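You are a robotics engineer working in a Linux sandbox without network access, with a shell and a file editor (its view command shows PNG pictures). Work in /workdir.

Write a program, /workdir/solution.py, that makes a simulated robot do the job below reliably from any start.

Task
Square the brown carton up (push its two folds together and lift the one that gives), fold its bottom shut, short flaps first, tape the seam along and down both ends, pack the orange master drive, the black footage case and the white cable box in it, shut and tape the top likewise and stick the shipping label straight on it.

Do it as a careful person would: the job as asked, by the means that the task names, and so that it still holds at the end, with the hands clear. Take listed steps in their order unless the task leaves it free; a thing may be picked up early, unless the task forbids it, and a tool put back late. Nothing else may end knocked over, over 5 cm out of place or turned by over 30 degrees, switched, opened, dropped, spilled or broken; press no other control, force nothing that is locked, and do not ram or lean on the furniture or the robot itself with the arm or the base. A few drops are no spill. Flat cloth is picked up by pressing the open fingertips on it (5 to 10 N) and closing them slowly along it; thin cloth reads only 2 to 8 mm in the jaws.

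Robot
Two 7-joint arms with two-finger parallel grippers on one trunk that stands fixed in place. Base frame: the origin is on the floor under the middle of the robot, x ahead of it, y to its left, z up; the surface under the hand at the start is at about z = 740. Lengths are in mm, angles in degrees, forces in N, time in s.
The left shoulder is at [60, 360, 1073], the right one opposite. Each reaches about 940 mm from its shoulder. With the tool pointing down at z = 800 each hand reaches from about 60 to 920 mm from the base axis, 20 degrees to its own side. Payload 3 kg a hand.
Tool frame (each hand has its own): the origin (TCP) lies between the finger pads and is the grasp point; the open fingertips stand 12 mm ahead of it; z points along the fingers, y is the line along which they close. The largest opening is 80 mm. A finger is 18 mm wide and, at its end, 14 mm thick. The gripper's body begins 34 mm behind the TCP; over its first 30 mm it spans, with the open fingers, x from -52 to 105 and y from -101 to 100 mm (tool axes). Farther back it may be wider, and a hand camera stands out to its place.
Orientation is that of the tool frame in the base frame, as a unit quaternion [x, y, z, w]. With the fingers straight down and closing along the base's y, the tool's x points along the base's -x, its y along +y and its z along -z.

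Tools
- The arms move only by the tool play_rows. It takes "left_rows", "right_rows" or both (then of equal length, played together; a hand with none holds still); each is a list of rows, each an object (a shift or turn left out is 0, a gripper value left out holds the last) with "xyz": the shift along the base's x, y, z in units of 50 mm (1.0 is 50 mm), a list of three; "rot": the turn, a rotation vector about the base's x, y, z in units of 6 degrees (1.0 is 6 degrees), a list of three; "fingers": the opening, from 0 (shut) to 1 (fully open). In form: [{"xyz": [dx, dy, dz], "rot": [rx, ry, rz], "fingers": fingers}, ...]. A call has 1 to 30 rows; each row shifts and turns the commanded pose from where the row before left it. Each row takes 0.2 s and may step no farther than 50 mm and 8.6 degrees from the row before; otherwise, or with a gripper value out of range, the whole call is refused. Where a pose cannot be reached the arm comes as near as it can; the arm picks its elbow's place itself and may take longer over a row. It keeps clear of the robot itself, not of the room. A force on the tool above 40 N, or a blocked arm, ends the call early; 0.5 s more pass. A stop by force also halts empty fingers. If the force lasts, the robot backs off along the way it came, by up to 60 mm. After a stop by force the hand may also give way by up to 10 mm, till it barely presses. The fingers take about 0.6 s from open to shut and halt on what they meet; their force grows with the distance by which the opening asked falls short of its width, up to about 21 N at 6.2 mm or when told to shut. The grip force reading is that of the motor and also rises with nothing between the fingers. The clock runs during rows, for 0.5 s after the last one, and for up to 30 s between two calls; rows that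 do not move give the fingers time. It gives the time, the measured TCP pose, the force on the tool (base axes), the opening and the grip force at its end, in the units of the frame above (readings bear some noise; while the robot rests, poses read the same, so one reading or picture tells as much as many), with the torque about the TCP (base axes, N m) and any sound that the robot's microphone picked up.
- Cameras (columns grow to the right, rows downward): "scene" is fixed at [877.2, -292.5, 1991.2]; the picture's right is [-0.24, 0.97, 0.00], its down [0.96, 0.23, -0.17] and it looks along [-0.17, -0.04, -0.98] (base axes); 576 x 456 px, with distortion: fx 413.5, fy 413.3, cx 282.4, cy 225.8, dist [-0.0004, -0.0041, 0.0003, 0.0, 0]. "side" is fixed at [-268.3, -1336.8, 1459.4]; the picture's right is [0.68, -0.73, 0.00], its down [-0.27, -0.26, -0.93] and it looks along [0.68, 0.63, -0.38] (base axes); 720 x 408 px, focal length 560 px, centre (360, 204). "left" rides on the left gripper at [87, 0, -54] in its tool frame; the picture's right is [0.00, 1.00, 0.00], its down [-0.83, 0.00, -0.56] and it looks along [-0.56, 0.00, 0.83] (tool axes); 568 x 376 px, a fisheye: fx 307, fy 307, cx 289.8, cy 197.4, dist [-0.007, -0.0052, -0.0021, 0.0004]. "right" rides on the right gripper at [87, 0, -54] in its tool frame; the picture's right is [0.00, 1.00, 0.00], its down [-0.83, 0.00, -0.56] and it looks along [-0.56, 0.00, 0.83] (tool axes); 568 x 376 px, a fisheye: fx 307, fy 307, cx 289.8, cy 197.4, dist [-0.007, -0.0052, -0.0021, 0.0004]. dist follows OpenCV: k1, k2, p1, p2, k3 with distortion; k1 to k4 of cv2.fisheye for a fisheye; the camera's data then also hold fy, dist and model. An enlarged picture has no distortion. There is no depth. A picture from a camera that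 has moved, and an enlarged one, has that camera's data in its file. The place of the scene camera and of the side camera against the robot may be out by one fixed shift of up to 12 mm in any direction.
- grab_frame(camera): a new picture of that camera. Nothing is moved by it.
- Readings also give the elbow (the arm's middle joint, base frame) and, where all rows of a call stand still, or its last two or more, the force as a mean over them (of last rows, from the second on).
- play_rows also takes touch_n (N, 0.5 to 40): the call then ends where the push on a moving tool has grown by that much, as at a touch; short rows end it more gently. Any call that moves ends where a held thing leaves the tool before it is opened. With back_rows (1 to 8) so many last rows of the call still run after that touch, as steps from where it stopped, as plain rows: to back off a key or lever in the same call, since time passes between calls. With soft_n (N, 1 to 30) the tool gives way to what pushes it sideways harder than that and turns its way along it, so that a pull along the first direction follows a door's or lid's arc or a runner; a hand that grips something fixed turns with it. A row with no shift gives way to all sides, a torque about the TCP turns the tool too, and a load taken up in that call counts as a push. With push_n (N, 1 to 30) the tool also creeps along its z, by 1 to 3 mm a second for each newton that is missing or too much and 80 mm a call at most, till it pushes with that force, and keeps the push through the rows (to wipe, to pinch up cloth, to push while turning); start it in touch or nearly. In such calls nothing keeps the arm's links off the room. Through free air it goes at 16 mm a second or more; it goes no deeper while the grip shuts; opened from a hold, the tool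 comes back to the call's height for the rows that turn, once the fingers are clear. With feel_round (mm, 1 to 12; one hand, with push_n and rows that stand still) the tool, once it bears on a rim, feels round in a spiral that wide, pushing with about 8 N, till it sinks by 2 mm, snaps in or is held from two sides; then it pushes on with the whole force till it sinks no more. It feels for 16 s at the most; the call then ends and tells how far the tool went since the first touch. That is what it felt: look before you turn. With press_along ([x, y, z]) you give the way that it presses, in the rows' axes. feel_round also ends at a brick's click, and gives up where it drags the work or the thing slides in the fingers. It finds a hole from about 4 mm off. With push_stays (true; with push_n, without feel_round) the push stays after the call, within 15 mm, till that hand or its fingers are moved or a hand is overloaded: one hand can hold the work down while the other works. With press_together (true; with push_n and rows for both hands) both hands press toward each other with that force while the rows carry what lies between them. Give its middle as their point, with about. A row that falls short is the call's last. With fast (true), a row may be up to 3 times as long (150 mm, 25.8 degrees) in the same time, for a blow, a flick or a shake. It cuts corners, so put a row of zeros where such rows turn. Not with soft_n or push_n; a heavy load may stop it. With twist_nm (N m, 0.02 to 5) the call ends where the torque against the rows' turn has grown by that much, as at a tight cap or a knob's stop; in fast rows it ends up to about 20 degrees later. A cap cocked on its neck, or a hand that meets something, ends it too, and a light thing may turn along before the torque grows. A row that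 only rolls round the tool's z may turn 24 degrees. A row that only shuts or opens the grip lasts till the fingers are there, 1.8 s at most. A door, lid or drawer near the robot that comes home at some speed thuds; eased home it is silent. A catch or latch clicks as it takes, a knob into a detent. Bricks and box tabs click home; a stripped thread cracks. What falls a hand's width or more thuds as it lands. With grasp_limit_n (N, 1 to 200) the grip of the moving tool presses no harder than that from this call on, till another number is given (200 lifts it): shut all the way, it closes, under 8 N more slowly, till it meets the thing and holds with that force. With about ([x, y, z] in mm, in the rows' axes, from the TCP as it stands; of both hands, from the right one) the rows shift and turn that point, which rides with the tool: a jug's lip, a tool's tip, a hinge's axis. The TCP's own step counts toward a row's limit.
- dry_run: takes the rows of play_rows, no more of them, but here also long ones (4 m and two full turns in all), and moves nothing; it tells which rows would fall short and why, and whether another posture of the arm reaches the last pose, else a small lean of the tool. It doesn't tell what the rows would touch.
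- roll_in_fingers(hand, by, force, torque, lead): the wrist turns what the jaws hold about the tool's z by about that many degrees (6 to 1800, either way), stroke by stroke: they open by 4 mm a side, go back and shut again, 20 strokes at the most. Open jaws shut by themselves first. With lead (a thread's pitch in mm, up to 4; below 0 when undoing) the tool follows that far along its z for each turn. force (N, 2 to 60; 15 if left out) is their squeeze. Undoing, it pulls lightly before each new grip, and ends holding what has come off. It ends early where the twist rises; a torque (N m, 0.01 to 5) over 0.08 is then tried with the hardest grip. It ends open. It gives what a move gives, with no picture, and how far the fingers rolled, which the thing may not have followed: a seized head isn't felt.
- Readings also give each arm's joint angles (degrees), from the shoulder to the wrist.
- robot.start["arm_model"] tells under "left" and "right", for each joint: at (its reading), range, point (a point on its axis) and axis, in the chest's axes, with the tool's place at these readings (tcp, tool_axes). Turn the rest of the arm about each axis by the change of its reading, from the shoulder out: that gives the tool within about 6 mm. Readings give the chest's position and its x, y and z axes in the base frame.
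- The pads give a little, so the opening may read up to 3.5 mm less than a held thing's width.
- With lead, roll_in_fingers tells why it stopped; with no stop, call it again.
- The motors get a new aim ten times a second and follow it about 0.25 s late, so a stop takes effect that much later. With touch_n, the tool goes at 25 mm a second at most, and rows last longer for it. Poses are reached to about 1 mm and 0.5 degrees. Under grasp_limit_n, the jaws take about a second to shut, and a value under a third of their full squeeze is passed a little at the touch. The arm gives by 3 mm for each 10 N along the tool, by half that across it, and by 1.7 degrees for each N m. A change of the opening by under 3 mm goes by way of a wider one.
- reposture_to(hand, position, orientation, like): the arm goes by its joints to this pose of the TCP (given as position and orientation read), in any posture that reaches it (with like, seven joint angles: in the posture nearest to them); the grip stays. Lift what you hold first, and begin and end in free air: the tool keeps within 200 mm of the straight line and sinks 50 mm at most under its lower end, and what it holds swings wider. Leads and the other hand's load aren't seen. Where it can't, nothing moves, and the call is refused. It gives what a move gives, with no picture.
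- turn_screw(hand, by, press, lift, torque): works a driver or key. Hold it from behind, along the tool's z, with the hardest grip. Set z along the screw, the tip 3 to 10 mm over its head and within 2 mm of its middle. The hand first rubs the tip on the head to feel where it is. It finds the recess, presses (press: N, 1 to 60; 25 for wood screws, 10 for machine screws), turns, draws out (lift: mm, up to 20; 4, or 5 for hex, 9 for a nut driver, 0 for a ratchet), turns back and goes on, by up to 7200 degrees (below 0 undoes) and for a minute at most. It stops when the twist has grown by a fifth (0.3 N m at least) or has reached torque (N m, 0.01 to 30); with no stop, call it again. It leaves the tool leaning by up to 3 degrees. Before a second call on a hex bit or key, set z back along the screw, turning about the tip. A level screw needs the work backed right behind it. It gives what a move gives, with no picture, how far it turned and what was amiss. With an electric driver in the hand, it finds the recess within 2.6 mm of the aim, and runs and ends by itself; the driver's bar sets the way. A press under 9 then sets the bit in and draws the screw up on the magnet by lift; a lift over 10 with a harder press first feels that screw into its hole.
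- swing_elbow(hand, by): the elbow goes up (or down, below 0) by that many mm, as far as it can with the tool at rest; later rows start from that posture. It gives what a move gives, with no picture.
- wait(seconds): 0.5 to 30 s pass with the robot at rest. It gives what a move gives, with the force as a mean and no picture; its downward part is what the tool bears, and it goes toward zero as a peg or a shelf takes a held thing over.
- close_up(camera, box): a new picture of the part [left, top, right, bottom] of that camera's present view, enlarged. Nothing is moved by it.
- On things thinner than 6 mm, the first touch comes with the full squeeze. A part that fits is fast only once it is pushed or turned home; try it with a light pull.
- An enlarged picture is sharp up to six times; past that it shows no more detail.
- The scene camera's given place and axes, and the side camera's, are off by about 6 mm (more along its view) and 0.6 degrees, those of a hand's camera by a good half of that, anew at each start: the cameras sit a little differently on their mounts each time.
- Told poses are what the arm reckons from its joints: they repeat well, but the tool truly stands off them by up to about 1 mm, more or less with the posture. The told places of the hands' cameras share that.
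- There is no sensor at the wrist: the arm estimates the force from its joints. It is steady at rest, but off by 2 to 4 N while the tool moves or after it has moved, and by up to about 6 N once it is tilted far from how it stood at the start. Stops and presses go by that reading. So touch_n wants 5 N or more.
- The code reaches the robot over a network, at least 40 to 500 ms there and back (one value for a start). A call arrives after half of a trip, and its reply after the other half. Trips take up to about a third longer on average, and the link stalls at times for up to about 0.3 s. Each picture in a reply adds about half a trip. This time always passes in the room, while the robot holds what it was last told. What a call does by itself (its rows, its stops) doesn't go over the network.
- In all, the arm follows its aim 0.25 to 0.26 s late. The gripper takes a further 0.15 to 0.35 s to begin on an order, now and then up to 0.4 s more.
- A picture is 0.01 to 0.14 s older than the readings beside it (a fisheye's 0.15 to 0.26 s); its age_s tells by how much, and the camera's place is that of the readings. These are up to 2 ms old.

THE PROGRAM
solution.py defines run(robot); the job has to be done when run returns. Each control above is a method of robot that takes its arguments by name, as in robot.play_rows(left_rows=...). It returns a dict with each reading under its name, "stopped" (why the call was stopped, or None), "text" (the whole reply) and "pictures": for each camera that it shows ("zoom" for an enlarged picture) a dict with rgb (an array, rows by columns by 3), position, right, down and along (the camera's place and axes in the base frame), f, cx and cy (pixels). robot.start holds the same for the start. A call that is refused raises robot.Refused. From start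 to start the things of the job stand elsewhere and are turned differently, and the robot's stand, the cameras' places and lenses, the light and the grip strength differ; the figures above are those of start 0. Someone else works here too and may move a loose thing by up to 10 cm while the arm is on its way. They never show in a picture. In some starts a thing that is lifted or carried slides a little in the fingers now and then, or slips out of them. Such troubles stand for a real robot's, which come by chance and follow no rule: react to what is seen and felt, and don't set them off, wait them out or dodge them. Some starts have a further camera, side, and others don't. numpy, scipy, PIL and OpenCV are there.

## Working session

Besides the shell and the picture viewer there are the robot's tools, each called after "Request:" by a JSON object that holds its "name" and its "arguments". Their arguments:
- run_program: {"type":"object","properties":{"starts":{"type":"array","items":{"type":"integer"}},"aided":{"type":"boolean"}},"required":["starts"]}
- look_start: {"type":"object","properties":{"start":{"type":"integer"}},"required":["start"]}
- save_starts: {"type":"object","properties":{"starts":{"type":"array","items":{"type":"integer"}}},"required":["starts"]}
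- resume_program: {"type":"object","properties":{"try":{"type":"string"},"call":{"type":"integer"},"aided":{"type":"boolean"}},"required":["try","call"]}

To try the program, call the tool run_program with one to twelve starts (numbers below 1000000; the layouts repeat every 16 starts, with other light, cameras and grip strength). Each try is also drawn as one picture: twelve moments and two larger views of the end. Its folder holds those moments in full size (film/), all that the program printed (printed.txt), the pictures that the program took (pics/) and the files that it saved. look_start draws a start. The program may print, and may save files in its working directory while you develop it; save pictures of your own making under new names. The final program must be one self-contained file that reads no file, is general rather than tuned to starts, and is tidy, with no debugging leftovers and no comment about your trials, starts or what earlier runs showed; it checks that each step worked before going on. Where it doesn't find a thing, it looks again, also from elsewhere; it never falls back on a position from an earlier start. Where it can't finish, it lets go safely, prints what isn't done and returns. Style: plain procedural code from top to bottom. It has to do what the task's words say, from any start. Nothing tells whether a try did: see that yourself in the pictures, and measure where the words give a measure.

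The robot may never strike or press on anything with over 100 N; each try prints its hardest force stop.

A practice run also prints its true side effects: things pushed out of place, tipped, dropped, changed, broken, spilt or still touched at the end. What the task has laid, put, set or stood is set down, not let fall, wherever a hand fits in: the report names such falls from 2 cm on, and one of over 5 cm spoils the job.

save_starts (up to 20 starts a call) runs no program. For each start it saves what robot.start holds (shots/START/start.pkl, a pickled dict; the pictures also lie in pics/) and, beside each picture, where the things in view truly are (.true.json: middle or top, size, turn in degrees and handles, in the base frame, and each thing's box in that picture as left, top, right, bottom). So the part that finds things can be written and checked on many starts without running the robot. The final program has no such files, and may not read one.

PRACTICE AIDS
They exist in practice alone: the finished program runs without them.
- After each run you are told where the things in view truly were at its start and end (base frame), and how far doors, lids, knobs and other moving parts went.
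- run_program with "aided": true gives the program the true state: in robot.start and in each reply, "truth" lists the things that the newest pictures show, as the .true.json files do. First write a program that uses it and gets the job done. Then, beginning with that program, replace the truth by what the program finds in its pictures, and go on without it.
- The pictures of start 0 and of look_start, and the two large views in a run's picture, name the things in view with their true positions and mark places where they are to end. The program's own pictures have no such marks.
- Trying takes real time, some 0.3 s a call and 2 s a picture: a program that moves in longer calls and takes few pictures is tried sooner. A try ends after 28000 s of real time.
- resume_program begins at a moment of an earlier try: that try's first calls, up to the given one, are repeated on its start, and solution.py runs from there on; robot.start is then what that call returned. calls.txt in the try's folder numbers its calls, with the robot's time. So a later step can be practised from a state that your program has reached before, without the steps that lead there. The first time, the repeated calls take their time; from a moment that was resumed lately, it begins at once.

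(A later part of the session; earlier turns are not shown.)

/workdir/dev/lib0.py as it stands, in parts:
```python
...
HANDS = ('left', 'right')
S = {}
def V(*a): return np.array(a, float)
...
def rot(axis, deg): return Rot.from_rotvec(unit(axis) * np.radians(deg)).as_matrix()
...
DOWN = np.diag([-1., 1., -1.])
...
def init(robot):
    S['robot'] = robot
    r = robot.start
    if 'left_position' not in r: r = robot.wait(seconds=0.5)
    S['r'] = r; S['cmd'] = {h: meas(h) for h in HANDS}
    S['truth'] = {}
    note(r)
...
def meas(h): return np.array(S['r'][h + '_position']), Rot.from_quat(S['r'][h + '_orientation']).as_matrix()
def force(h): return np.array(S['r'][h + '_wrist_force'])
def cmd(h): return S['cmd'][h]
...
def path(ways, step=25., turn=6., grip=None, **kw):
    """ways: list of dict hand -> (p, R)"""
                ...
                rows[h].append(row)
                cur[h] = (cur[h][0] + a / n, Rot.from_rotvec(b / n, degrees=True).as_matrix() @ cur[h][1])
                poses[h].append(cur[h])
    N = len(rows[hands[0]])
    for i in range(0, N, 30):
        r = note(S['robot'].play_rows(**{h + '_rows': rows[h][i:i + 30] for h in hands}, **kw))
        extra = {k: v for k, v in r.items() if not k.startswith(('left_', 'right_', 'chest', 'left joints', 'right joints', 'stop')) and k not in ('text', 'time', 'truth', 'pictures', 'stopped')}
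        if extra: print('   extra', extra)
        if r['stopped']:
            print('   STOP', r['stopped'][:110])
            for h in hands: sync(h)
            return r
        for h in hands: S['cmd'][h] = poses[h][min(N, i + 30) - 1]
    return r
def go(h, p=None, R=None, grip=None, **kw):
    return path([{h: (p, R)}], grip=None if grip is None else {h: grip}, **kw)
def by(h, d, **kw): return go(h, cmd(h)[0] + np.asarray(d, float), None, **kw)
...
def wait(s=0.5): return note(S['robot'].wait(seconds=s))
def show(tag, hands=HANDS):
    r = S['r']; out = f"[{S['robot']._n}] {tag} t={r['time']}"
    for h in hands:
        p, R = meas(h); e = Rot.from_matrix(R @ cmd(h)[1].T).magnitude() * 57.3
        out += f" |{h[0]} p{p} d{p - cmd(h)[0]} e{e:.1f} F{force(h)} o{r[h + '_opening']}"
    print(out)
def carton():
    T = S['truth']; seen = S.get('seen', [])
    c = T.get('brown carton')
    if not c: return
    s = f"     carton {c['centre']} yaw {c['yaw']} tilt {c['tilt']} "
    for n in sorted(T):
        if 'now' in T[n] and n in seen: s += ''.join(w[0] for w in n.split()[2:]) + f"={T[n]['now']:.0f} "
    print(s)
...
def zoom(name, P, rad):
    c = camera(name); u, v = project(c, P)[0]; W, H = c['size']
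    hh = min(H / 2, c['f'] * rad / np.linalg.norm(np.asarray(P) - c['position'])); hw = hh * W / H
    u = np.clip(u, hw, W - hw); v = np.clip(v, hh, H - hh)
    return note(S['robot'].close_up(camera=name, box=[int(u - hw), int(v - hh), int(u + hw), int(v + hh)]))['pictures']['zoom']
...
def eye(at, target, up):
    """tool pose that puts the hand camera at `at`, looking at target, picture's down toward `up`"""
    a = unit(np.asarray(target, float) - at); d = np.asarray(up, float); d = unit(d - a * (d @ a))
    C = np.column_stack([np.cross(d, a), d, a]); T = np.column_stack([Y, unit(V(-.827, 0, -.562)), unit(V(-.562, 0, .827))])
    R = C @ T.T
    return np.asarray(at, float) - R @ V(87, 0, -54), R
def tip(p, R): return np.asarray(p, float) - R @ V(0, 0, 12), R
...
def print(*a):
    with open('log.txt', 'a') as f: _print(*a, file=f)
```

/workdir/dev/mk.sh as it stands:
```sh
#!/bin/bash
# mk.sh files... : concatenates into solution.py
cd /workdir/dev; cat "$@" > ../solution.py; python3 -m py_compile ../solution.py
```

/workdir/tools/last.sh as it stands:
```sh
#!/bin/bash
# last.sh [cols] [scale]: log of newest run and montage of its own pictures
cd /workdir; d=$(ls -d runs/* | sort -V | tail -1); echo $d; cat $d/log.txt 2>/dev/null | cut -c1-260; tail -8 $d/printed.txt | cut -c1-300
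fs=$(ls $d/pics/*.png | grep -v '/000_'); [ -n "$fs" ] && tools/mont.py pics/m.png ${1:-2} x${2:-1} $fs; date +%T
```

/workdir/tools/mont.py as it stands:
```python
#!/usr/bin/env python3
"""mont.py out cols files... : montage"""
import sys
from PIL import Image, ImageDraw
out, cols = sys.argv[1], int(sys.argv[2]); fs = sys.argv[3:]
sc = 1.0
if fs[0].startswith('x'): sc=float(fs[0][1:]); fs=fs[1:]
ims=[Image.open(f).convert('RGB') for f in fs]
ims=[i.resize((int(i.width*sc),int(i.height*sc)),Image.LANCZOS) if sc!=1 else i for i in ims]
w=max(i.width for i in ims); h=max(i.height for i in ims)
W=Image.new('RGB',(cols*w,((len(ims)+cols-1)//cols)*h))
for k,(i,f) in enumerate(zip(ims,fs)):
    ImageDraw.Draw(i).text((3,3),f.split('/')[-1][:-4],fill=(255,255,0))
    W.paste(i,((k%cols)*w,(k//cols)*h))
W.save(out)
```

Request:
{"name": "run_program", "arguments": {"starts": [2], "aided": true}}

```text
start 2: the program ran to its end; ended at 20 s after 13 calls; force stops 0; side effects: none; picture: runs/004_start2/film.png
truly, at the start (base frame, mm): brown carton middle [580.0, -185.0, 746.0], turned -90.0 degrees; orange master drive middle [479.0, 10.0, 755.0], turned -115.0 degrees; brown carton inside top [535.0, -185.0, 832.0], turned -90.0 degrees; black footage case middle [448.0, 135.0, 756.0], turned 100.0 degrees; white cable box middle [568.0, 217.0, 759.0], turned 79.0 degrees; shipping label middle [685.0, 40.0, 819.0], turned -90.0 degrees; brown carton back bottom flap middle [486.0, -355.0, 756.0], turned to 0.0 degrees (shut 90.0, open 0.0); brown carton back wall middle [580.0, -355.0, 756.0], turned to 178.0 degrees (shut 90.0, open 0.0); brown carton right bottom flap middle [490.0, -390.0, 749.0], turned to -0.0 degrees (shut 90.0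, open 0.0); green packing mat middle [595.0, -270.0, 742.0], turned -90.0 degrees; brown carton front bottom flap middle [486.0, -185.0, 746.0], turned to 0.0 degrees (shut 90.0, open 0.0); brown carton right wall middle [580.0, -390.0, 749.0], turned to 2.0 degrees (shut 90.0, open 0.0); brown carton left bottom flap middle [490.0, -150.0, 753.0], turned to 0.0 degrees (shut 90.0, open 0.0); brown carton left wall middle [580.0, -150.0, 753.0], turned to 2.0 degrees (shut 90.0, open 0.0); brown carton back top flap middle [674.0, -355.0, 756.0], turned to 0.0 degrees (shut 90.0, open 0.0); label feeder middle [711.0, 40.0, 781.0], turned -90.0 degrees
truly, at the end (base frame, mm): brown carton middle [580.0, -185.0, 746.0], turned -90.0 degrees; orange master drive middle [479.0, 10.0, 755.0], turned -115.0 degrees; brown carton inside top [535.0, -185.0, 832.0], turned -90.0 degrees; black footage case middle [448.0, 135.0, 756.0], turned 100.0 degrees; white cable box middle [568.0, 217.0, 759.0], turned 79.0 degrees; shipping label middle [685.0, 40.0, 819.0], turned -90.0 degrees; red tape gun middle [604.0, -616.0, 773.0], turned 10.0 degrees; carton leaflet middle [916.0, -806.0, 873.0], turned -93.0 degrees; brown carton right top flap middle [670.0, -390.0, 749.0], turned to -0.0 degrees (shut 90.0, open 0.0); brown carton right wall middle [580.0, -390.0, 749.0], turned to 2.0 degrees (shut 90.0, open 0.0); label feeder middle [711.0, 40.0, 781.0], turned -90.0 degrees; brown carton back top flap middle [674.0, -355.0, 756.0], turned to 0.0 degrees (shut 90.0, open 0.0); brown carton back wall middle [580.0, -355.0, 756.0], turned to 178.0 degrees (shut 90.0, open 0.0); brown carton right bottom flap middle [490.0, -390.0, 749.0], turned to -0.0 degrees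 (shut 90.0, open 0.0); brown carton back bottom flap middle [486.0, -355.0, 756.0], turned to 0.0 degrees (shut 90.0, open 0.0); brown carton left wall middle [580.0, -150.0, 753.0], turned to 2.0 degrees (shut 90.0, open 0.0)
truly, parts that move: brown carton back bottom flap turns from 90 (shut) to 0 (open) degrees: 0 at the start, 0 to 0 on the way, 0 at the end; brown carton back wall turns from 90 (shut) to 0 (open) degrees: 178 at the start, 178 to 178 on the way, 178 at the end; brown carton right bottom flap turns from 90 (shut) to 0 (open) degrees: -0 at the start, -0 to -0 on the way, -0 at the end; brown carton front bottom flap turns from 90 (shut) to 0 (open) degrees: 0 at the start, 0 to 0 on the way, 0 at the end; brown carton right wall turns from 90 (shut) to 0 (open) degrees: 2 at the start, 2 to 2 on the way, 2 at the end; brown carton left bottom flap turns from 90 (shut) to 0 (open) degrees: 0 at the start, 0 to 0 on the way, 0 at the end; brown carton left wall turns from 90 (shut) to 0 (open) degrees: 2 at the start, 2 to 2 on the way, 2 at the end; brown carton back top flap turns from 90 (shut) to 0 (open) degrees: 0 at the start, 0 to 0 on the way, 0 at the end
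```

```bash
cd /workdir && tools/last.sh
```

```text
runs/004_start2
[2] prof t=3.4 |l p[ 548.5  142.8 1063.4] d[ 0.  -0.1 -0.2] e0.0 F[0.  1.2 0.6] o80.0 |r p[ 480.2 -649.3  999.4] d[ 0.2  0.7 -0.6] e0.3 F[-0.6  1.8  0.5] o80.0
[5] prof t=8.6 |l p[ 548.6  142.8 1063.5] d[ 0.1 -0.1 -0.1] e0.0 F[-0.4  1.2  0.3] o80.0 |r p[ 479.7 -650.7  999.7] d[-0.3 -0.7 -0.3] e0.2 F[0.8 1.3 0.4] o80.0
[7] gun t=11.6 |l p[ 548.2  143.  1063.7] d[-0.3  0.1  0.1] e0.0 F[ 0.4 -0.1 -0.2] o80.0 |r p[ 661.8 -620.2 1007.6] d[ 0.2 -0.2  1.2] e0.4 F[3.1 0.2 2. ] o80.0
   extra {'right hand out of reach, approached as far as the arm can': 'row 2 (row 2: the arm is stretched; short by 40.0 mm and 0.0 degrees)'}
[9] gun t=13.1 |l p[ 548.6  142.8 1063.5] d[ 0.1 -0.1 -0.1] e0.0 F[ 1.   0.8 -1.5] o80.0 |r p[ 684.2 -618.7  973.9] d[-92.4  -8.7 127.5] e0.2 F[ 3.3 -0.3  3.2] o80.0
[11] gun t=17.5 |l p[ 548.7  142.7 1063.4] d[ 0.2 -0.2 -0.2] e0.0 F[ 0.9  1.2 -0.8] o80.0 |r p[ 642.8 -593.2  987.3] d[-92.2  -9.2 127.8] e0.3 F[ 0.5 -0.7  1.2] o80.0
   extra {'right hand out of reach, approached as far as the arm can': 'row 7 (row 7: the arm is stretched; short by 4.0 mm and 2.0 degrees)'}
[13] gun t=19.8 |l p[ 548.8  142.6 1063.6] d[ 0.3 -0.3  0. ] e0.0 F[-0.2  0.6  0.4] o80.0 |r p[ 678.  -635.1  964.1] d[-94.2  -6.1 129.6] e2.3 F[ 2.1 -0.1  1.9] o80.0
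15.549438953399658
13:20:15
```

View /workdir/pics/m.png

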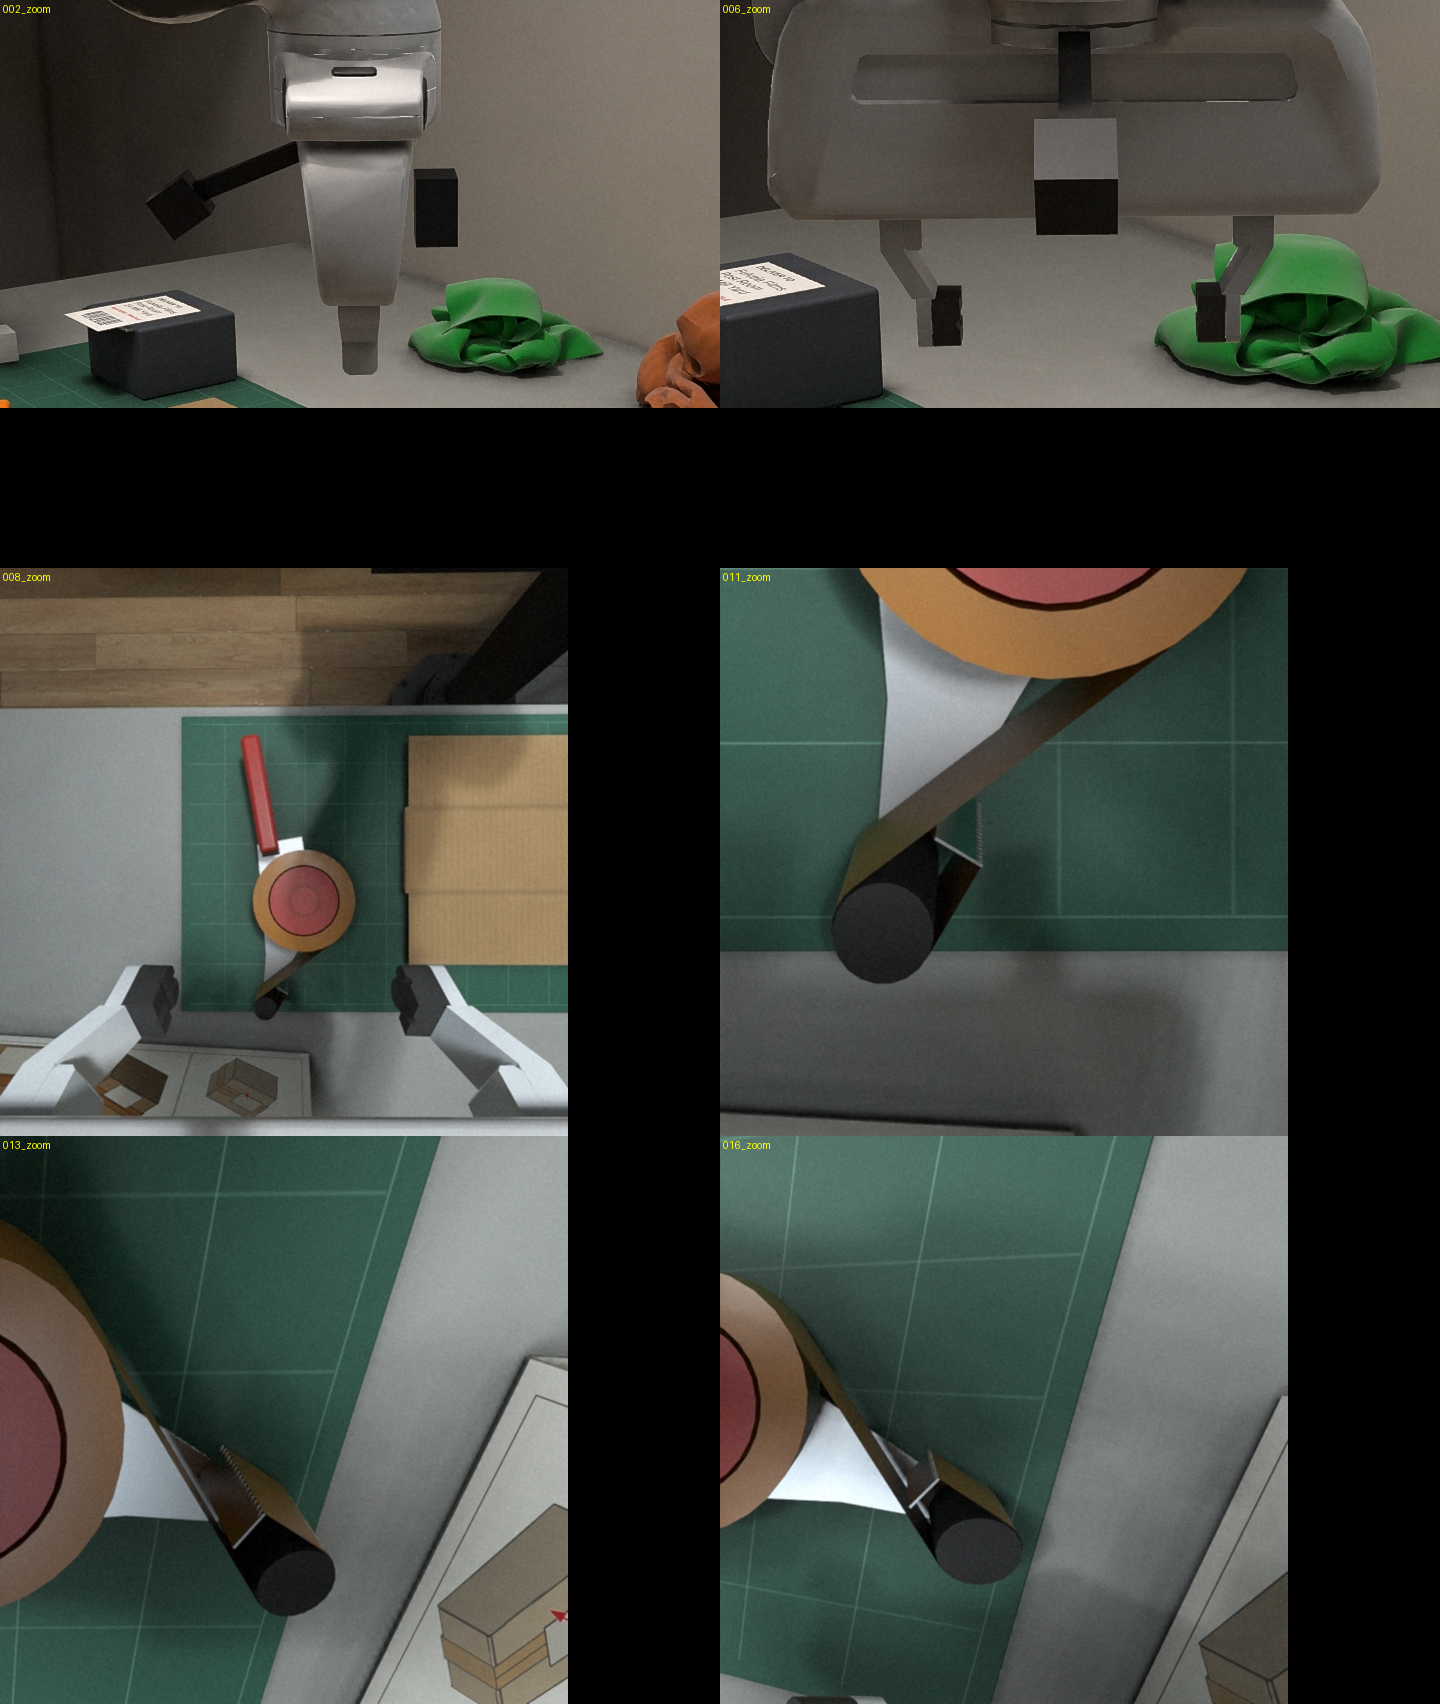

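```bash
cd /workdir && cat > tools/cam.py <<'EOF'
import json, numpy as np, cv2
from PIL import Image
np.set_printoptions(precision=1, suppress=True, linewidth=200)
def load(png):
    c=json.load(open(png[:-4]+'.json'))
    for k in ('position','right','down','along','dist'):
        if k in c: c[k]=np.array(c[k],float)
    c['rgb']=np.array(Image.open(png).convert('RGB')); return c
def ray(c,u,v):
    x=(u-c['cx'])/c['f']; y=(v-c['cy'])/c.get('fy',c['f'])
    if c.get('model')=='fisheye':
        r=np.hypot(x,y); t=r; k=c['dist']
        for _ in range(8): t=r/(1+k[0]*t**2+k[1]*t**4+k[2]*t**6+k[3]*t**8)
        s=np.tan(t)/max(r,1e-9); x*=s; y*=s
    d=c['along']+x*c['right']+y*c['down']; return d/np.linalg.norm(d)
def onplane(c,u,v,val,n=(0,0,1)):
    n=np.array(n,float); d=ray(c,u,v); return c['position']+d*(val-c['position']@n)/(d@n)
def tri(obs):
    A=np.zeros((3,3)); b=np.zeros(3)
    for c,u,v in obs:
        d=ray(c,u,v); M=np.eye(3)-np.outer(d,d); A+=M; b+=M@c['position']
    return np.linalg.solve(A,b)
def project(c,P):
    d=np.asarray(P,float)-c['position']; x,y,z=d@c['right'],d@c['down'],d@c['along']
    if c.get('model')=='fisheye':
        r=np.hypot(x,y)+1e-9; t=np.arctan2(r,z); k=c['dist']; s=t*(1+k[0]*t**2+k[1]*t**4+k[2]*t**6+k[3]*t**8)/r
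    else: s=1/z
    return np.stack([c['cx']+c['f']*x*s,c['cy']+c.get('fy',c['f'])*y*s],-1)
def ortho(c,o,eu,ev,w,h,res=1.):
    U,Vv=np.meshgrid(np.arange(int(w/res))*res,np.arange(int(h/res))*res)
    P=np.asarray(o,float)+U[...,None]*np.asarray(eu,float)+Vv[...,None]*np.asarray(ev,float)
    m=project(c,P).astype(np.float32)-0.5
    return cv2.remap(c['rgb'],m[...,0],m[...,1],cv2.INTER_CUBIC)
EOF
python3 - <<'EOF'
import sys; sys.path.insert(0,'tools')
from cam import *
d='runs/004_start2/pics/'
a=load(d+'008_zoom.png'); b=load(d+'011_zoom.png'); c=load(d+'013_zoom.png'); e=load(d+'016_zoom.png')
print({k:v for k,v in a.items() if k!='rgb'})
s=load('runs/002_start2/pics/006_zoom.png'); sc=load('runs/002_start2/pics/009_zoom.png')
print('roller top',tri([(a,266,1008-568),(b,883-720,932-568),(c,296,1583-1136),(e,979-720,1550-1136),(s,564,75)]))
print('blade tip top',tri([(b,982-720,865-568),(c,263,1515-1136),(e,938-720,1480-1136),(s,512,72)]))
print('knob',tri([(a,304,900-568),(s,351,105)]))
print('handle end top',tri([(a,250,737-568),(s,128,285)]),'front',tri([(a,269,852-568),(s,317,182)]))
for n,(u,v),z in [('roller',(883,932),800),('rl',(832,932),800),('rr',(934,932),800),('blade',(982,865),799),('bladeroot',(936,838),799)]: print(n,onplane(b,u-720,v-568,z))
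for n,(u,v),z in [('roller',(266,1008),800),('roll',(304,900),799),('rollL',(253,900),798),('rollR',(355,900),798),('he',(250,736),790),('hf',(269,853),790),('hl',(248,790),785),('hr',(269,790),785)]: print(n,onplane(a,u,v-568,z))
for n,(u,v),z in [('roller',(924,835),800),('roll',(993,702),799),('he',(955,478),790),('hf',(962,636),790),('hl',(944,560),785),('hr',(975,560),785)]: print(n,onplane(sc,u-720,v-454,z))
print('handle end bottom',onplane(s,140,351,455,(1,0,0)),onplane(s,138,290,455,(1,0,0)))
# hand profile
h=load(d+'002_zoom.png'); P=np.array([480,-650,1000.]); n=(P-h['position'])*[1,1,0]; n/=np.linalg.norm(n); xx=-np.cross(n,[0,0,1])
for nm,(u,v),off in [('tip',(360,374),-52),('bodybl',(322,304),-100),('bodybr',(395,304),-100),('bodytl',(299,141),-90),('cam1',(146,203),-13),('cam2',(174,239),-13),('cam3',(213,210),-13),('cam4',(185,172),0),('blk1',(415,246),-15),('blk2',(457,246),-15),('blk3',(457,177),-15),('rod',(296,152),0),('fl',(270,60),0),('fr',(440,60),0)]:
    q=onplane(h,u,v,P@n+off,n)-P; print(nm,round(q@xx,1),round(-q[2],1))
EOF
```

```text
{'position': array([ 620.9, -619.4, 1098.1]), 'right': array([ 0.,  1., -0.]), 'down': array([ 1., -0., -0.]), 'along': array([-0., -0., -1.]), 'f': 287.9, 'cx': 281.4, 'cy': 315.2, 'age_s': 0.165}
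roller top [ 753.4 -640.4  792.6]
blade tip top [ 737.8 -617.9  791.2]
knob [ 638.2 -597.6  791.2]
handle end top [ 456.8 -655.4  778.4] front [ 584.8 -634.6  778.9]
roller [ 750.9 -638.2  800. ]
rl [ 750.9 -650.2  800. ]
rr [ 751.  -626.3  800. ]
blade [ 735.7 -615.   799. ]
bladeroot [ 729.3 -625.8  799. ]
roller [ 749.2 -638.1  800. ]
roll [ 637.7 -598.1  799. ]
rollL [ 637.5 -651.2  798. ]
rollR [ 638. -545.  798.]
he [ 462.1 -654.3  790. ]
hf [ 587.7 -634.6  790. ]
hl [ 518.4 -657.4  785. ]
hr [ 518.6 -634.5  785. ]
roller [ 734.6 -638.3  800. ]
roll [ 622.4 -598.7  799. ]
he [ 443.9 -656.2  790. ]
hf [ 571.7 -632.5  790. ]
hl [ 511.1 -656.6  785. ]
hr [ 507.9 -631.6  785. ]
handle end bottom [ 455.  -665.3  750.7] [ 455. -665.  781.]
tip 2.5 18.4
bodybl 19.6 -32.4
bodybr -15.1 -31.8
bodytl 28.2 -108.3
cam1 111.9 -65.3
cam2 98.6 -45.9
cam3 77.5 -61.1
cam4 92.4 -79.0
blk1 -28.1 -40.6
blk2 -50.5 -40.2
blk3 -50.5 -77.2
rod 33.8 -88.9
fl 45.4 -136.7
fr -42.7 -136.1
```

```bash
cd /workdir
python3 - <<'EOF'
s=open('dev/lib0.py').read()
s=s.replace("""        if r['stopped']:
            print('   STOP', r['stopped'][:110])""","""        if r['stopped'] or any('out of reach' in k for k in r):
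            print('   STOP', str(r['stopped'])[:110])""")
open('dev/lib0.py','w').write(s)
EOF
cat > dev/e1.py <<'EOF'
def run(robot):
    init(robot); t0=time.time()
    x=560.; yl=-65.; yr=-475.
    RL = rot(Z,-90)@DOWN
    RR = rot(Z,90)@DOWN
    path([{'left':tip((x,yl+14,860),RL),'right':tip((x,yr-16,860),RR)}],grip={'left':0,'right':0}); show('above')
    path([{'left':tip((x,yl+14,755),RL),'right':tip((x,yr-16,755),RR)}],step=10); show('low')
    for h in HANDS:
        by(h,(0,0,-25),touch_n=5,step=2); show('touch',[h])
        by(h,(0,0,2.5)); show('up',[h])
    zoom('side',(580,-270,800),200); carton()
    by('left',(0,-5,0),step=2); show('l'); carton()
    by('right',(0,20,0),step=1.5,touch_n=6); show('r'); carton()
    p0=cmd('right')[0]
    for a in (6,10,15,20,30,40):
        go('right',p0+V(0,170*(1-np.cos(np.radians(a))),170*(np.sin(np.radians(a))-0.035)),step=3); show(f'a{a}'); carton()
    zoom('side',(580,-270,800),200); carton()
    by('right',(0,-60,0)); show('away'); carton()
    for i in range(3): wait(2); carton()
    zoom('side',(580,-270,800),200); carton()
    print(time.time()-t0)
EOF
dev/mk.sh lib0.py e1.py
```

```text
(no output)
```

Request:
{"name": "run_program", "arguments": {"starts": [2], "aided": true}}

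```text
start 2: the program ran to its end; ended at 38 s after 21 calls; force stops 0; side effects: none; picture: runs/005_start2/film.png
truly, at the start (base frame, mm): brown carton middle [580.0, -185.0, 746.0], turned -90.0 degrees; orange master drive middle [479.0, 10.0, 755.0], turned -115.0 degrees; brown carton inside top [535.0, -185.0, 832.0], turned -90.0 degrees; black footage case middle [448.0, 135.0, 756.0], turned 100.0 degrees; white cable box middle [568.0, 217.0, 759.0], turned 79.0 degrees; shipping label middle [685.0, 40.0, 819.0], turned -90.0 degrees; brown carton back bottom flap middle [486.0, -355.0, 756.0], turned to 0.0 degrees (shut 90.0, open 0.0); brown carton back wall middle [580.0, -355.0, 756.0], turned to 178.0 degrees (shut 90.0, open 0.0); brown carton right bottom flap middle [490.0, -390.0, 749.0], turned to -0.0 degrees (shut 90.0, open 0.0); green packing mat middle [595.0, -270.0, 742.0], turned -90.0 degrees; brown carton front bottom flap middle [486.0, -185.0, 746.0], turned to 0.0 degrees (shut 90.0, open 0.0); brown carton right wall middle [580.0, -390.0, 749.0], turned to 2.0 degrees (shut 90.0, open 0.0); brown carton left bottom flap middle [490.0, -150.0, 753.0], turned to 0.0 degrees (shut 90.0, open 0.0); brown carton left wall middle [580.0, -150.0, 753.0], turned to 2.0 degrees (shut 90.0, open 0.0); brown carton back top flap middle [674.0, -355.0, 756.0], turned to 0.0 degrees (shut 90.0, open 0.0); label feeder middle [711.0, 40.0, 781.0], turned -90.0 degrees
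truly, at the end (base frame, mm): brown carton middle [580.0, -184.0, 746.0], turned -90.0 degrees; orange master drive middle [479.0, 10.0, 755.0], turned -115.0 degrees; brown carton inside top [535.0, -184.0, 832.0], turned -90.0 degrees; black footage case middle [448.0, 135.0, 756.0], turned 100.0 degrees; white cable box middle [568.0, 217.0, 759.0], turned 79.0 degrees; shipping label middle [685.0, 40.0, 819.0], turned -90.0 degrees; brown carton left wall middle [580.0, -148.0, 753.0], turned to 2.0 degrees (shut 90.0, open 0.0); brown carton left bottom flap middle [490.0, -148.0, 753.0], turned to 0.0 degrees (shut 90.0, open 0.0); brown carton left top flap middle [670.0, -149.0, 753.0], turned to 0.0 degrees (shut 90.0, open 0.0); brown carton front bottom flap middle [486.0, -184.0, 746.0], turned to 0.0 degrees (shut 90.0, open 0.0); red tape gun middle [604.0, -616.0, 773.0], turned 10.0 degrees; brown carton right wall middle [579.0, -389.0, 749.0], turned to 2.0 degrees (shut 90.0, open 0.0); brown carton front top flap middle [673.0, -184.0, 746.0], turned to 0.0 degrees (shut 90.0, open 0.0); brown carton right bottom flap middle [490.0, -389.0, 749.0], turned to -0.0 degrees (shut 90.0, open 0.0); label feeder middle [711.0, 40.0, 781.0], turned -90.0 degrees; brown carton back wall middle [580.0, -354.0, 756.0], turned to 178.0 degrees (shut 90.0, open 0.0)
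truly, parts that move: brown carton back bottom flap turns from 90 (shut) to 0 (open) degrees: 0 at the start, 0 to 0 on the way, 0 at the end; brown carton back wall turns from 90 (shut) to 0 (open) degrees: 178 at the start, 178 to 178 on the way, 178 at the end; brown carton right bottom flap turns from 90 (shut) to 0 (open) degrees: -0 at the start, -0 to -0 on the way, -0 at the end; brown carton front bottom flap turns from 90 (shut) to 0 (open) degrees: 0 at the start, 0 to 0 on the way, 0 at the end; brown carton right wall turns from 90 (shut) to 0 (open) degrees: 2 at the start, 2 to 2 on the way, 2 at the end; brown carton left bottom flap turns from 90 (shut) to 0 (open) degrees: 0 at the start, 0 to 0 on the way, 0 at the end; brown carton left wall turns from 90 (shut) to 0 (open) degrees: 2 at the start, 2 to 2 on the way, 2 at the end; brown carton back top flap turns from 90 (shut) to 0 (open) degrees: 0 at the start, 0 to 0 on the way, 0 at the end
```

```bash
cd /workdir && tools/last.sh 2 0.8
```

```text
runs/005_start2
[2] above t=3.6 |l p[560.5 -51.1 871.8] d[ 0.5 -0.1 -0.2] e0.2 F[0.3 0.7 0.9] o0.0 |r p[ 560.2 -491.5  872.4] d[ 0.2 -0.5  0.4] e0.3 F[-1.2  2.2  0.2] o0.0
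[3] low t=6.6 |l p[560.3 -51.2 766.7] d[ 0.3 -0.2 -0.3] e0.4 F[0.3 1.7 0.2] o0.0 |r p[ 560.5 -491.3  767.2] d[ 0.5 -0.3  0.2] e0.1 F[-0.1  1.3  0.3] o0.0
   STOP stopped in row 8 (left hand): the force on the tool changed by as much as was asked; the commanded pose now li
[4] touch t=8.8 |l p[560.8 -51.3 756.6] d[0. 0. 0.] e0.0 F[0.4 1.2 0.9] o0.0
[5] up t=9.6 |l p[560.8 -51.  758.5] d[ 0.   0.3 -0.6] e0.0 F[0.5 0.6 0.5] o0.0
   STOP stopped in row 8 (right hand): the force on the tool changed by as much as was asked; the commanded pose now l
[6] touch t=11.8 |r p[ 560.  -491.   756.5] d[0. 0. 0.] e0.0 F[-0.2  1.3  1.2] o0.0
[7] up t=12.6 |r p[ 560.1 -491.1  758.5] d[ 0.1 -0.1 -0.5] e0.0 F[ 0.1  1.1 -0.5] o0.0
     carton [580.0, -185.0, 746.0] yaw -90.0 tilt 0 bbf=0 bw=178 fbf=0 lbf=0 ltf=0 lw=2 rbf=-0 rtf=-0 rw=2 
[9] l t=14.1 |l p[561.3 -55.9 758.7] d[ 0.5  0.4 -0.4] e0.0 F[0.6 1.  0.8] o0.0 |r p[ 560.  -491.1  758.4] d[ 0.  -0.1 -0.6] e0.0 F[ 0.1  0.9 -0.3] o0.0
     carton [580.0, -185.0, 746.0] yaw -90.0 tilt 0 bbf=0 bw=178 fbf=0 lbf=0 ltf=0 lw=2 rbf=-0 rtf=-0 rw=2 
   STOP stopped in row 10 (right hand): the force on the tool changed by as much as was asked; the commanded pose now 
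[10] r t=16.7 |l p[561.4 -54.5 758.9] d[ 0.6  1.8 -0.2] e0.0 F[0.4 2.1 0.3] o0.0 |r p[ 560.9 -481.8  759.3] d[0. 0. 0.] e0.0 F[-1.   0.5  0.4] o0.0
     carton [580.0, -183.0, 746.0] yaw -90.0 tilt 0 bbf=0 bw=178 fbf=0 lbf=0 ltf=0 lw=2 rbf=-0 rtf=-0 rw=2 
[11] a6 t=18.1 |l p[561.4 -55.  759. ] d[ 0.6  1.3 -0.1] e0.2 F[0.7 0.9 0.2] o0.0 |r p[ 560.9 -480.8  770.8] d[ 0.   0.1 -0.3] e0.2 F[-2.9  1.5 -1.2] o0.0
     carton [580.0, -184.0, 746.0] yaw -90.0 tilt 0 bbf=0 bw=178 fbf=0 lbf=0 ltf=0 lw=2 rbf=-0 rtf=-0 rw=2 
[12] a10 t=19.6 |l p[561.4 -54.8 758.8] d[ 0.6  1.5 -0.3] e0.0 F[0.4 0.3 0.4] o0.0 |r p[ 560.1 -479.8  781.9] d[-0.8 -0.6 -1. ] e0.2 F[-2.  -0.1 -0.2] o0.0
     carton [580.0, -184.0, 746.0] yaw -90.0 tilt 0 bbf=0 bw=178 fbf=0 lbf=0 ltf=0 lw=2 rbf=-0 rtf=-0 rw=2 
[13] a15 t=21.2 |l p[561.4 -54.8 758.8] d[ 0.6  1.5 -0.3] e0.0 F[0.9 0.2 0.4] o0.0 |r p[ 560.7 -476.1  797.1] d[-0.2 -0.1 -0.2] e0.2 F[-0.7 -0.2 -0.3] o0.0
     carton [580.0, -184.0, 746.0] yaw -90.0 tilt 0 bbf=0 bw=178 fbf=0 lbf=0 ltf=0 lw=2 rbf=-0 rtf=-0 rw=2 
[14] a20 t=22.8 |l p[561.4 -54.8 758.8] d[ 0.6  1.5 -0.3] e0.0 F[0.5 0.5 0.4] o0.0 |r p[ 560.8 -472.1  810.2] d[-0.1 -0.6 -1.3] e0.0 F[-0.2 -0.1 -0.2] o0.0
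     carton [580.0, -184.0, 746.0] yaw -90.0 tilt 0 bbf=0 bw=178 fbf=0 lbf=0 ltf=0 lw=2 rbf=-0 rtf=-0 rw=2 
[15] a30 t=25.5 |l p[561.5 -54.8 758.8] d[ 0.7  1.5 -0.3] e0.0 F[0.2 0.5 0.2] o0.0 |r p[ 560.3 -459.2  837.5] d[-0.6 -0.2 -0.8] e0.0 F[-1.3  0.8 -1.6] o0.0
     carton [580.0, -184.0, 746.0] yaw -90.0 tilt 0 bbf=0 bw=178 fbf=0 ftf=0 lbf=0 ltf=0 lw=2 rbf=-0 rtf=-0 rw=2 
[16] a40 t=28.1 |l p[561.4 -54.8 758.8] d[ 0.6  1.5 -0.3] e0.0 F[ 0.2  0.4 -0.3] o0.0 |r p[ 560.8 -441.9  862. ] d[-0.1  0.1 -0.6] e0.2 F[-0.5 -0.4 -0.3] o0.0
     carton [580.0, -184.0, 746.0] yaw -90.0 tilt 0 bbf=0 bw=178 fbf=0 ftf=0 lbf=0 ltf=0 lw=2 rbf=-0 rtf=-0 rw=2 
     carton [580.0, -184.0, 746.0] yaw -90.0 tilt 0 bbf=0 bw=178 fbf=0 ftf=0 lbf=0 ltf=0 lw=2 rbf=-0 rtf=-0 rw=2 
[18] away t=29.5 |l p[561.5 -54.8 758.9] d[ 0.7  1.5 -0.2] e0.0 F[ 0.7  0.1 -0.3] o0.0 |r p[ 560.8 -502.   861.8] d[-0.1  0.  -0.8] e0.1 F[-0.7  2.7  0.2] o0.0
     carton [580.0, -184.0, 746.0] yaw -90.0 tilt 0 bw=178 fbf=0 ftf=0 lbf=0 ltf=0 lw=2 rbf=-0 rw=2 
     carton [580.0, -184.0, 746.0] yaw -90.0 tilt 0 bw=178 fbf=0 ftf=0 lbf=0 ltf=0 lw=2 rbf=-0 rw=2 
     carton [580.0, -184.0, 746.0] yaw -90.0 tilt 0 bw=178 fbf=0 ftf=0 lbf=0 ltf=0 lw=2 rbf=-0 rw=2 
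     carton [580.0, -184.0, 746.0] yaw -90.0 tilt 0 bw=178 fbf=0 ftf=0 lbf=0 ltf=0 lw=2 rbf=-0 rw=2 
     carton [580.0, -184.0, 746.0] yaw -90.0 tilt 0 bw=178 fbf=0 ftf=0 lbf=0 ltf=0 lw=2 rbf=-0 rw=2 
27.716777563095093
13:22:23
```

View /workdir/pics/m.png

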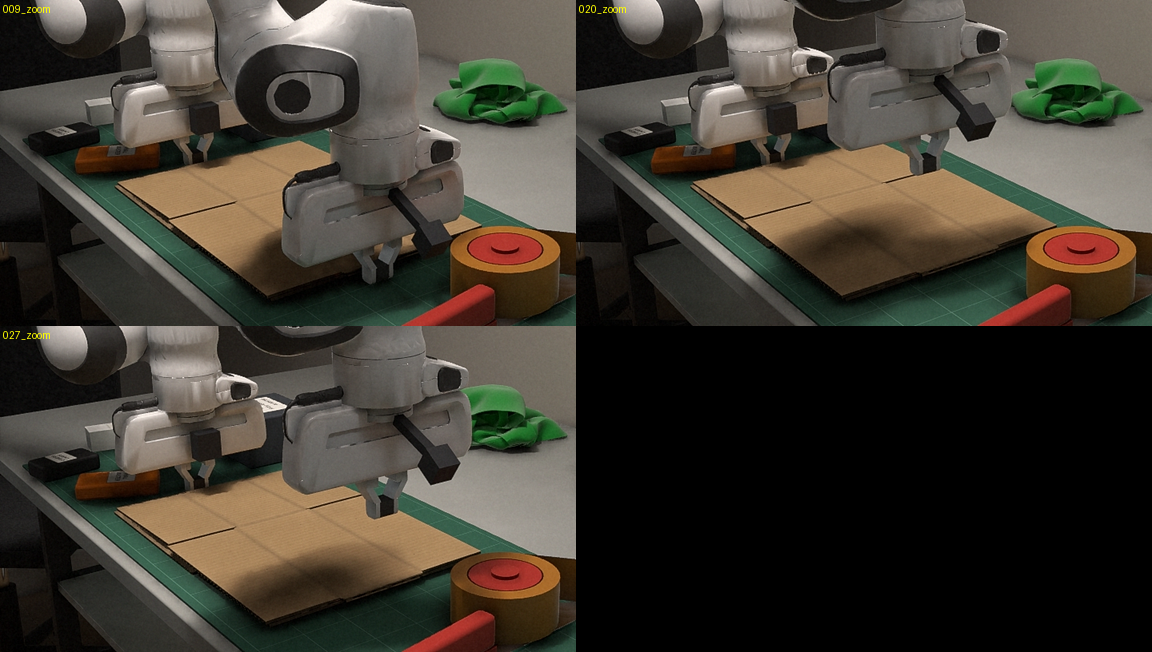

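```bash
cd /workdir && python3 - <<'EOF'
s=open('dev/lib0.py').read()
a=s.index('def show'); b=s.index('def project')
s=s[:a]+'''def fm(v, n=0): return ','.join(f'{x:.{n}f}' for x in v)
def show(tag, hands=HANDS, parts=None):
    r = S['r']; out = f"[{S['robot']._n}] {tag}"
    for h in hands:
        h = {'l': 'left', 'r': 'right'}[h[0]]
        p, R = meas(h); e = Rot.from_matrix(R @ cmd(h)[1].T).magnitude() * 57.3; d = p - cmd(h)[0]
        out += f" |{h[0]} {fm(p)}" + (f" d{fm(d,1)}" if np.abs(d).max() > 1.3 else '') + (f" e{e:.1f}" if e > .8 else '') + f" F{fm(force(h))}" + (f" o{r[h + '_opening']}" if 0.5 < r[h + '_opening'] < 79.5 else '')
    if parts is not None: out += ' ' + cstr(parts)
    print(out)
def cstr(parts=''):
    T = S['truth']; seen = S.get('seen', [])
    c = T.get('brown carton')
    if not c: return ''
    s = f"C {fm(c['centre'])} y{c['yaw']:.0f} t{c['tilt']} "
    for n in sorted(T):
        k = ''.join(w[0] for w in n.split()[2:])
        if 'now' in T[n] and n in seen and (not parts or k in parts.split()): s += k + f"={T[n]['now']:.0f} "
    return s
def carton(parts=''): print('    ', cstr(parts))
'''+s[b:]
s=s.replace("str(r['stopped'])[:110]","str(r['stopped'])[11:75]")
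open('dev/lib0.py','w').write(s)
EOF
cat > dev/e1.py <<'EOF'
def run(robot):
    init(robot); t0=time.time()
    print([k for k in robot.start])
    for i in range(5):
        by('right',(0,1,0)); show('push',parts='rw')
    p0=cmd('right')[0]
    for a in (4,6,10,15,20,30,40):
        go('right',p0+V(0,170*(1-np.cos(np.radians(a))),170*(np.sin(np.radians(a))-0.035)),step=3); show(f'a{a}',parts='rw')
    zoom('side',(580,-270,800),200); carton()
    by('right',(0,-60,0)); show('away',parts='')
    for i in range(3): wait(2); carton('rw lw')
    zoom('side',(580,-270,800),200); carton()
    print(time.time()-t0)
EOF
dev/mk.sh lib0.py e1.py
```

```text
(no output)
```

Request:
{"name": "resume_program", "arguments": {"try": "005_start2", "call": 10, "aided": true}}

```text
start 2: the program ran to its end; ended at 44 s after 19 calls; force stops 0; side effects: none; picture: runs/006_start2/film.png
truly, at the start (base frame, mm): brown carton middle [580.0, -185.0, 746.0], turned -90.0 degrees; orange master drive middle [479.0, 10.0, 755.0], turned -115.0 degrees; brown carton inside top [535.0, -185.0, 832.0], turned -90.0 degrees; black footage case middle [448.0, 135.0, 756.0], turned 100.0 degrees; white cable box middle [568.0, 217.0, 759.0], turned 79.0 degrees; shipping label middle [685.0, 40.0, 819.0], turned -90.0 degrees; brown carton back bottom flap middle [486.0, -355.0, 756.0], turned to 0.0 degrees (shut 90.0, open 0.0); brown carton back wall middle [580.0, -355.0, 756.0], turned to 178.0 degrees (shut 90.0, open 0.0); brown carton right bottom flap middle [490.0, -390.0, 749.0], turned to -0.0 degrees (shut 90.0, open 0.0); green packing mat middle [595.0, -270.0, 742.0], turned -90.0 degrees; brown carton front bottom flap middle [486.0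, -185.0, 746.0], turned to 0.0 degrees (shut 90.0, open 0.0); brown carton right wall middle [580.0, -390.0, 749.0], turned to 2.0 degrees (shut 90.0, open 0.0); brown carton left bottom flap middle [490.0, -150.0, 753.0], turned to 0.0 degrees (shut 90.0, open 0.0); brown carton left wall middle [580.0, -150.0, 753.0], turned to 2.0 degrees (shut 90.0, open 0.0); brown carton back top flap middle [674.0, -355.0, 756.0], turned to 0.0 degrees (shut 90.0, open 0.0); label feeder middle [711.0, 40.0, 781.0], turned -90.0 degrees
truly, at the end (base frame, mm): brown carton middle [580.0, -184.0, 746.0], turned -90.0 degrees; orange master drive middle [479.0, 10.0, 755.0], turned -115.0 degrees; brown carton inside top [535.0, -184.0, 832.0], turned -90.0 degrees; black footage case middle [448.0, 135.0, 756.0], turned 100.0 degrees; white cable box middle [568.0, 217.0, 759.0], turned 79.0 degrees; shipping label middle [685.0, 40.0, 819.0], turned -90.0 degrees; brown carton left wall middle [580.0, -148.0, 753.0], turned to 2.0 degrees (shut 90.0, open 0.0); brown carton left bottom flap middle [490.0, -148.0, 753.0], turned to 0.0 degrees (shut 90.0, open 0.0); brown carton left top flap middle [670.0, -149.0, 753.0], turned to 0.0 degrees (shut 90.0, open 0.0); brown carton front bottom flap middle [486.0, -184.0, 746.0], turned to 0.0 degrees (shut 90.0, open 0.0); brown carton right wall middle [579.0, -389.0, 749.0], turned to 2.0 degrees (shut 90.0, open 0.0); red tape gun middle [604.0, -616.0, 773.0], turned 10.0 degrees; brown carton front top flap middle [673.0, -184.0, 746.0], turned to 0.0 degrees (shut 90.0, open 0.0); brown carton right bottom flap middle [490.0, -389.0, 749.0], turned to -0.0 degrees (shut 90.0, open 0.0); label feeder middle [711.0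, 40.0, 781.0], turned -90.0 degrees; brown carton back wall middle [580.0, -354.0, 756.0], turned to 178.0 degrees (shut 90.0, open 0.0)
truly, parts that move: brown carton back bottom flap turns from 90 (shut) to 0 (open) degrees: 0 at the start, 0 to 0 on the way, 0 at the end; brown carton back wall turns from 90 (shut) to 0 (open) degrees: 178 at the start, 178 to 178 on the way, 178 at the end; brown carton right bottom flap turns from 90 (shut) to 0 (open) degrees: -0 at the start, -0 to -0 on the way, -0 at the end; brown carton front bottom flap turns from 90 (shut) to 0 (open) degrees: 0 at the start, 0 to 0 on the way, 0 at the end; brown carton right wall turns from 90 (shut) to 0 (open) degrees: 2 at the start, 2 to 2 on the way, 2 at the end; brown carton left bottom flap turns from 90 (shut) to 0 (open) degrees: 0 at the start, 0 to 0 on the way, 0 at the end; brown carton left wall turns from 90 (shut) to 0 (open) degrees: 2 at the start, 2 to 2 on the way, 2 at the end; brown carton back top flap turns from 90 (shut) to 0 (open) degrees: 0 at the start, 0 to 0 on the way, 0 at the end
```

```bash
cd /workdir && tools/last.sh 2 0.8
```

```text
runs/006_start2
['stopped', 'text', 'time', 'left_position', 'left_orientation', 'left_wrist_force', 'left_wrist_torque', 'left_opening', 'left_grasp_force', 'left_joint angles', 'left_elbow', 'right_position', 'right_orientation', 'right_wrist_force', 'right_wrist_torque', '
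[2] push |l 561,-55,759 F1,0,0 |r 560,-480,771 F-3,1,-0 C 580,-184,746 y-90 t0 rw=2 
[3] push |l 561,-55,759 F0,0,0 |r 560,-479,770 F-2,0,-0 C 580,-184,746 y-90 t0 rw=2 
[4] push |l 561,-55,759 F1,1,0 |r 560,-478,770 F-2,0,-0 C 580,-184,746 y-90 t0 rw=2 
[5] push |l 561,-55,759 F1,0,0 |r 561,-477,771 F-2,1,-0 C 580,-184,746 y-90 t0 rw=2 
[6] push |l 561,-55,759 F1,1,0 |r 560,-476,770 F-2,0,0 C 580,-184,746 y-90 t0 rw=2 
[7] a4 |l 562,-55,759 F1,1,0 |r 560,-476,776 F-1,1,-1 C 580,-184,746 y-90 t0 rw=2 
[8] a6 |l 561,-55,759 F1,1,0 |r 561,-475,783 F-1,2,-1 C 580,-184,746 y-90 t0 rw=2 
[9] a10 |l 561,-55,759 F0,1,0 |r 560,-474,795 F-2,1,-1 C 580,-184,746 y-90 t0 rw=2 
[10] a15 |l 561,-55,759 F0,0,0 |r 561,-470,809 F-0,0,-1 C 580,-184,746 y-90 t0 rw=2 
[11] a20 |l 562,-55,759 F1,0,-1 |r 560,-466,823 F-1,0,-1 C 580,-184,746 y-90 t0 rw=2 
[12] a30 |l 561,-55,759 F0,0,-0 |r 560,-453,850 F1,1,0 C 580,-184,746 y-90 t0 rw=2 
[13] a40 |l 561,-55,759 F1,0,-0 |r 560,-436,874 F-1,-0,0 C 580,-184,746 y-90 t0 rw=2 
     C 580,-184,746 y-90 t0 bbf=0 bw=178 fbf=0 ftf=0 lbf=0 ltf=0 lw=2 rbf=-0 rtf=-0 rw=2 
[16] away |l 562,-55,759 F1,0,-0 |r 560,-496,874 F-0,2,1 C 580,-184,746 y-90 t0 bw=178 fbf=0 ftf=0 lbf=0 ltf=0 lw=2 rbf=-0 rw=2 
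     C 580,-184,746 y-90 t0 lw=2 rw=2 
     C 580,-184,746 y-90 t0 lw=2 rw=2 
     C 580,-184,746 y-90 t0 lw=2 rw=2 
     C 580,-184,746 y-90 t0 bw=178 fbf=0 ftf=0 lbf=0 ltf=0 lw=2 rbf=-0 rw=2 
18.295778274536133
13:23:39
```

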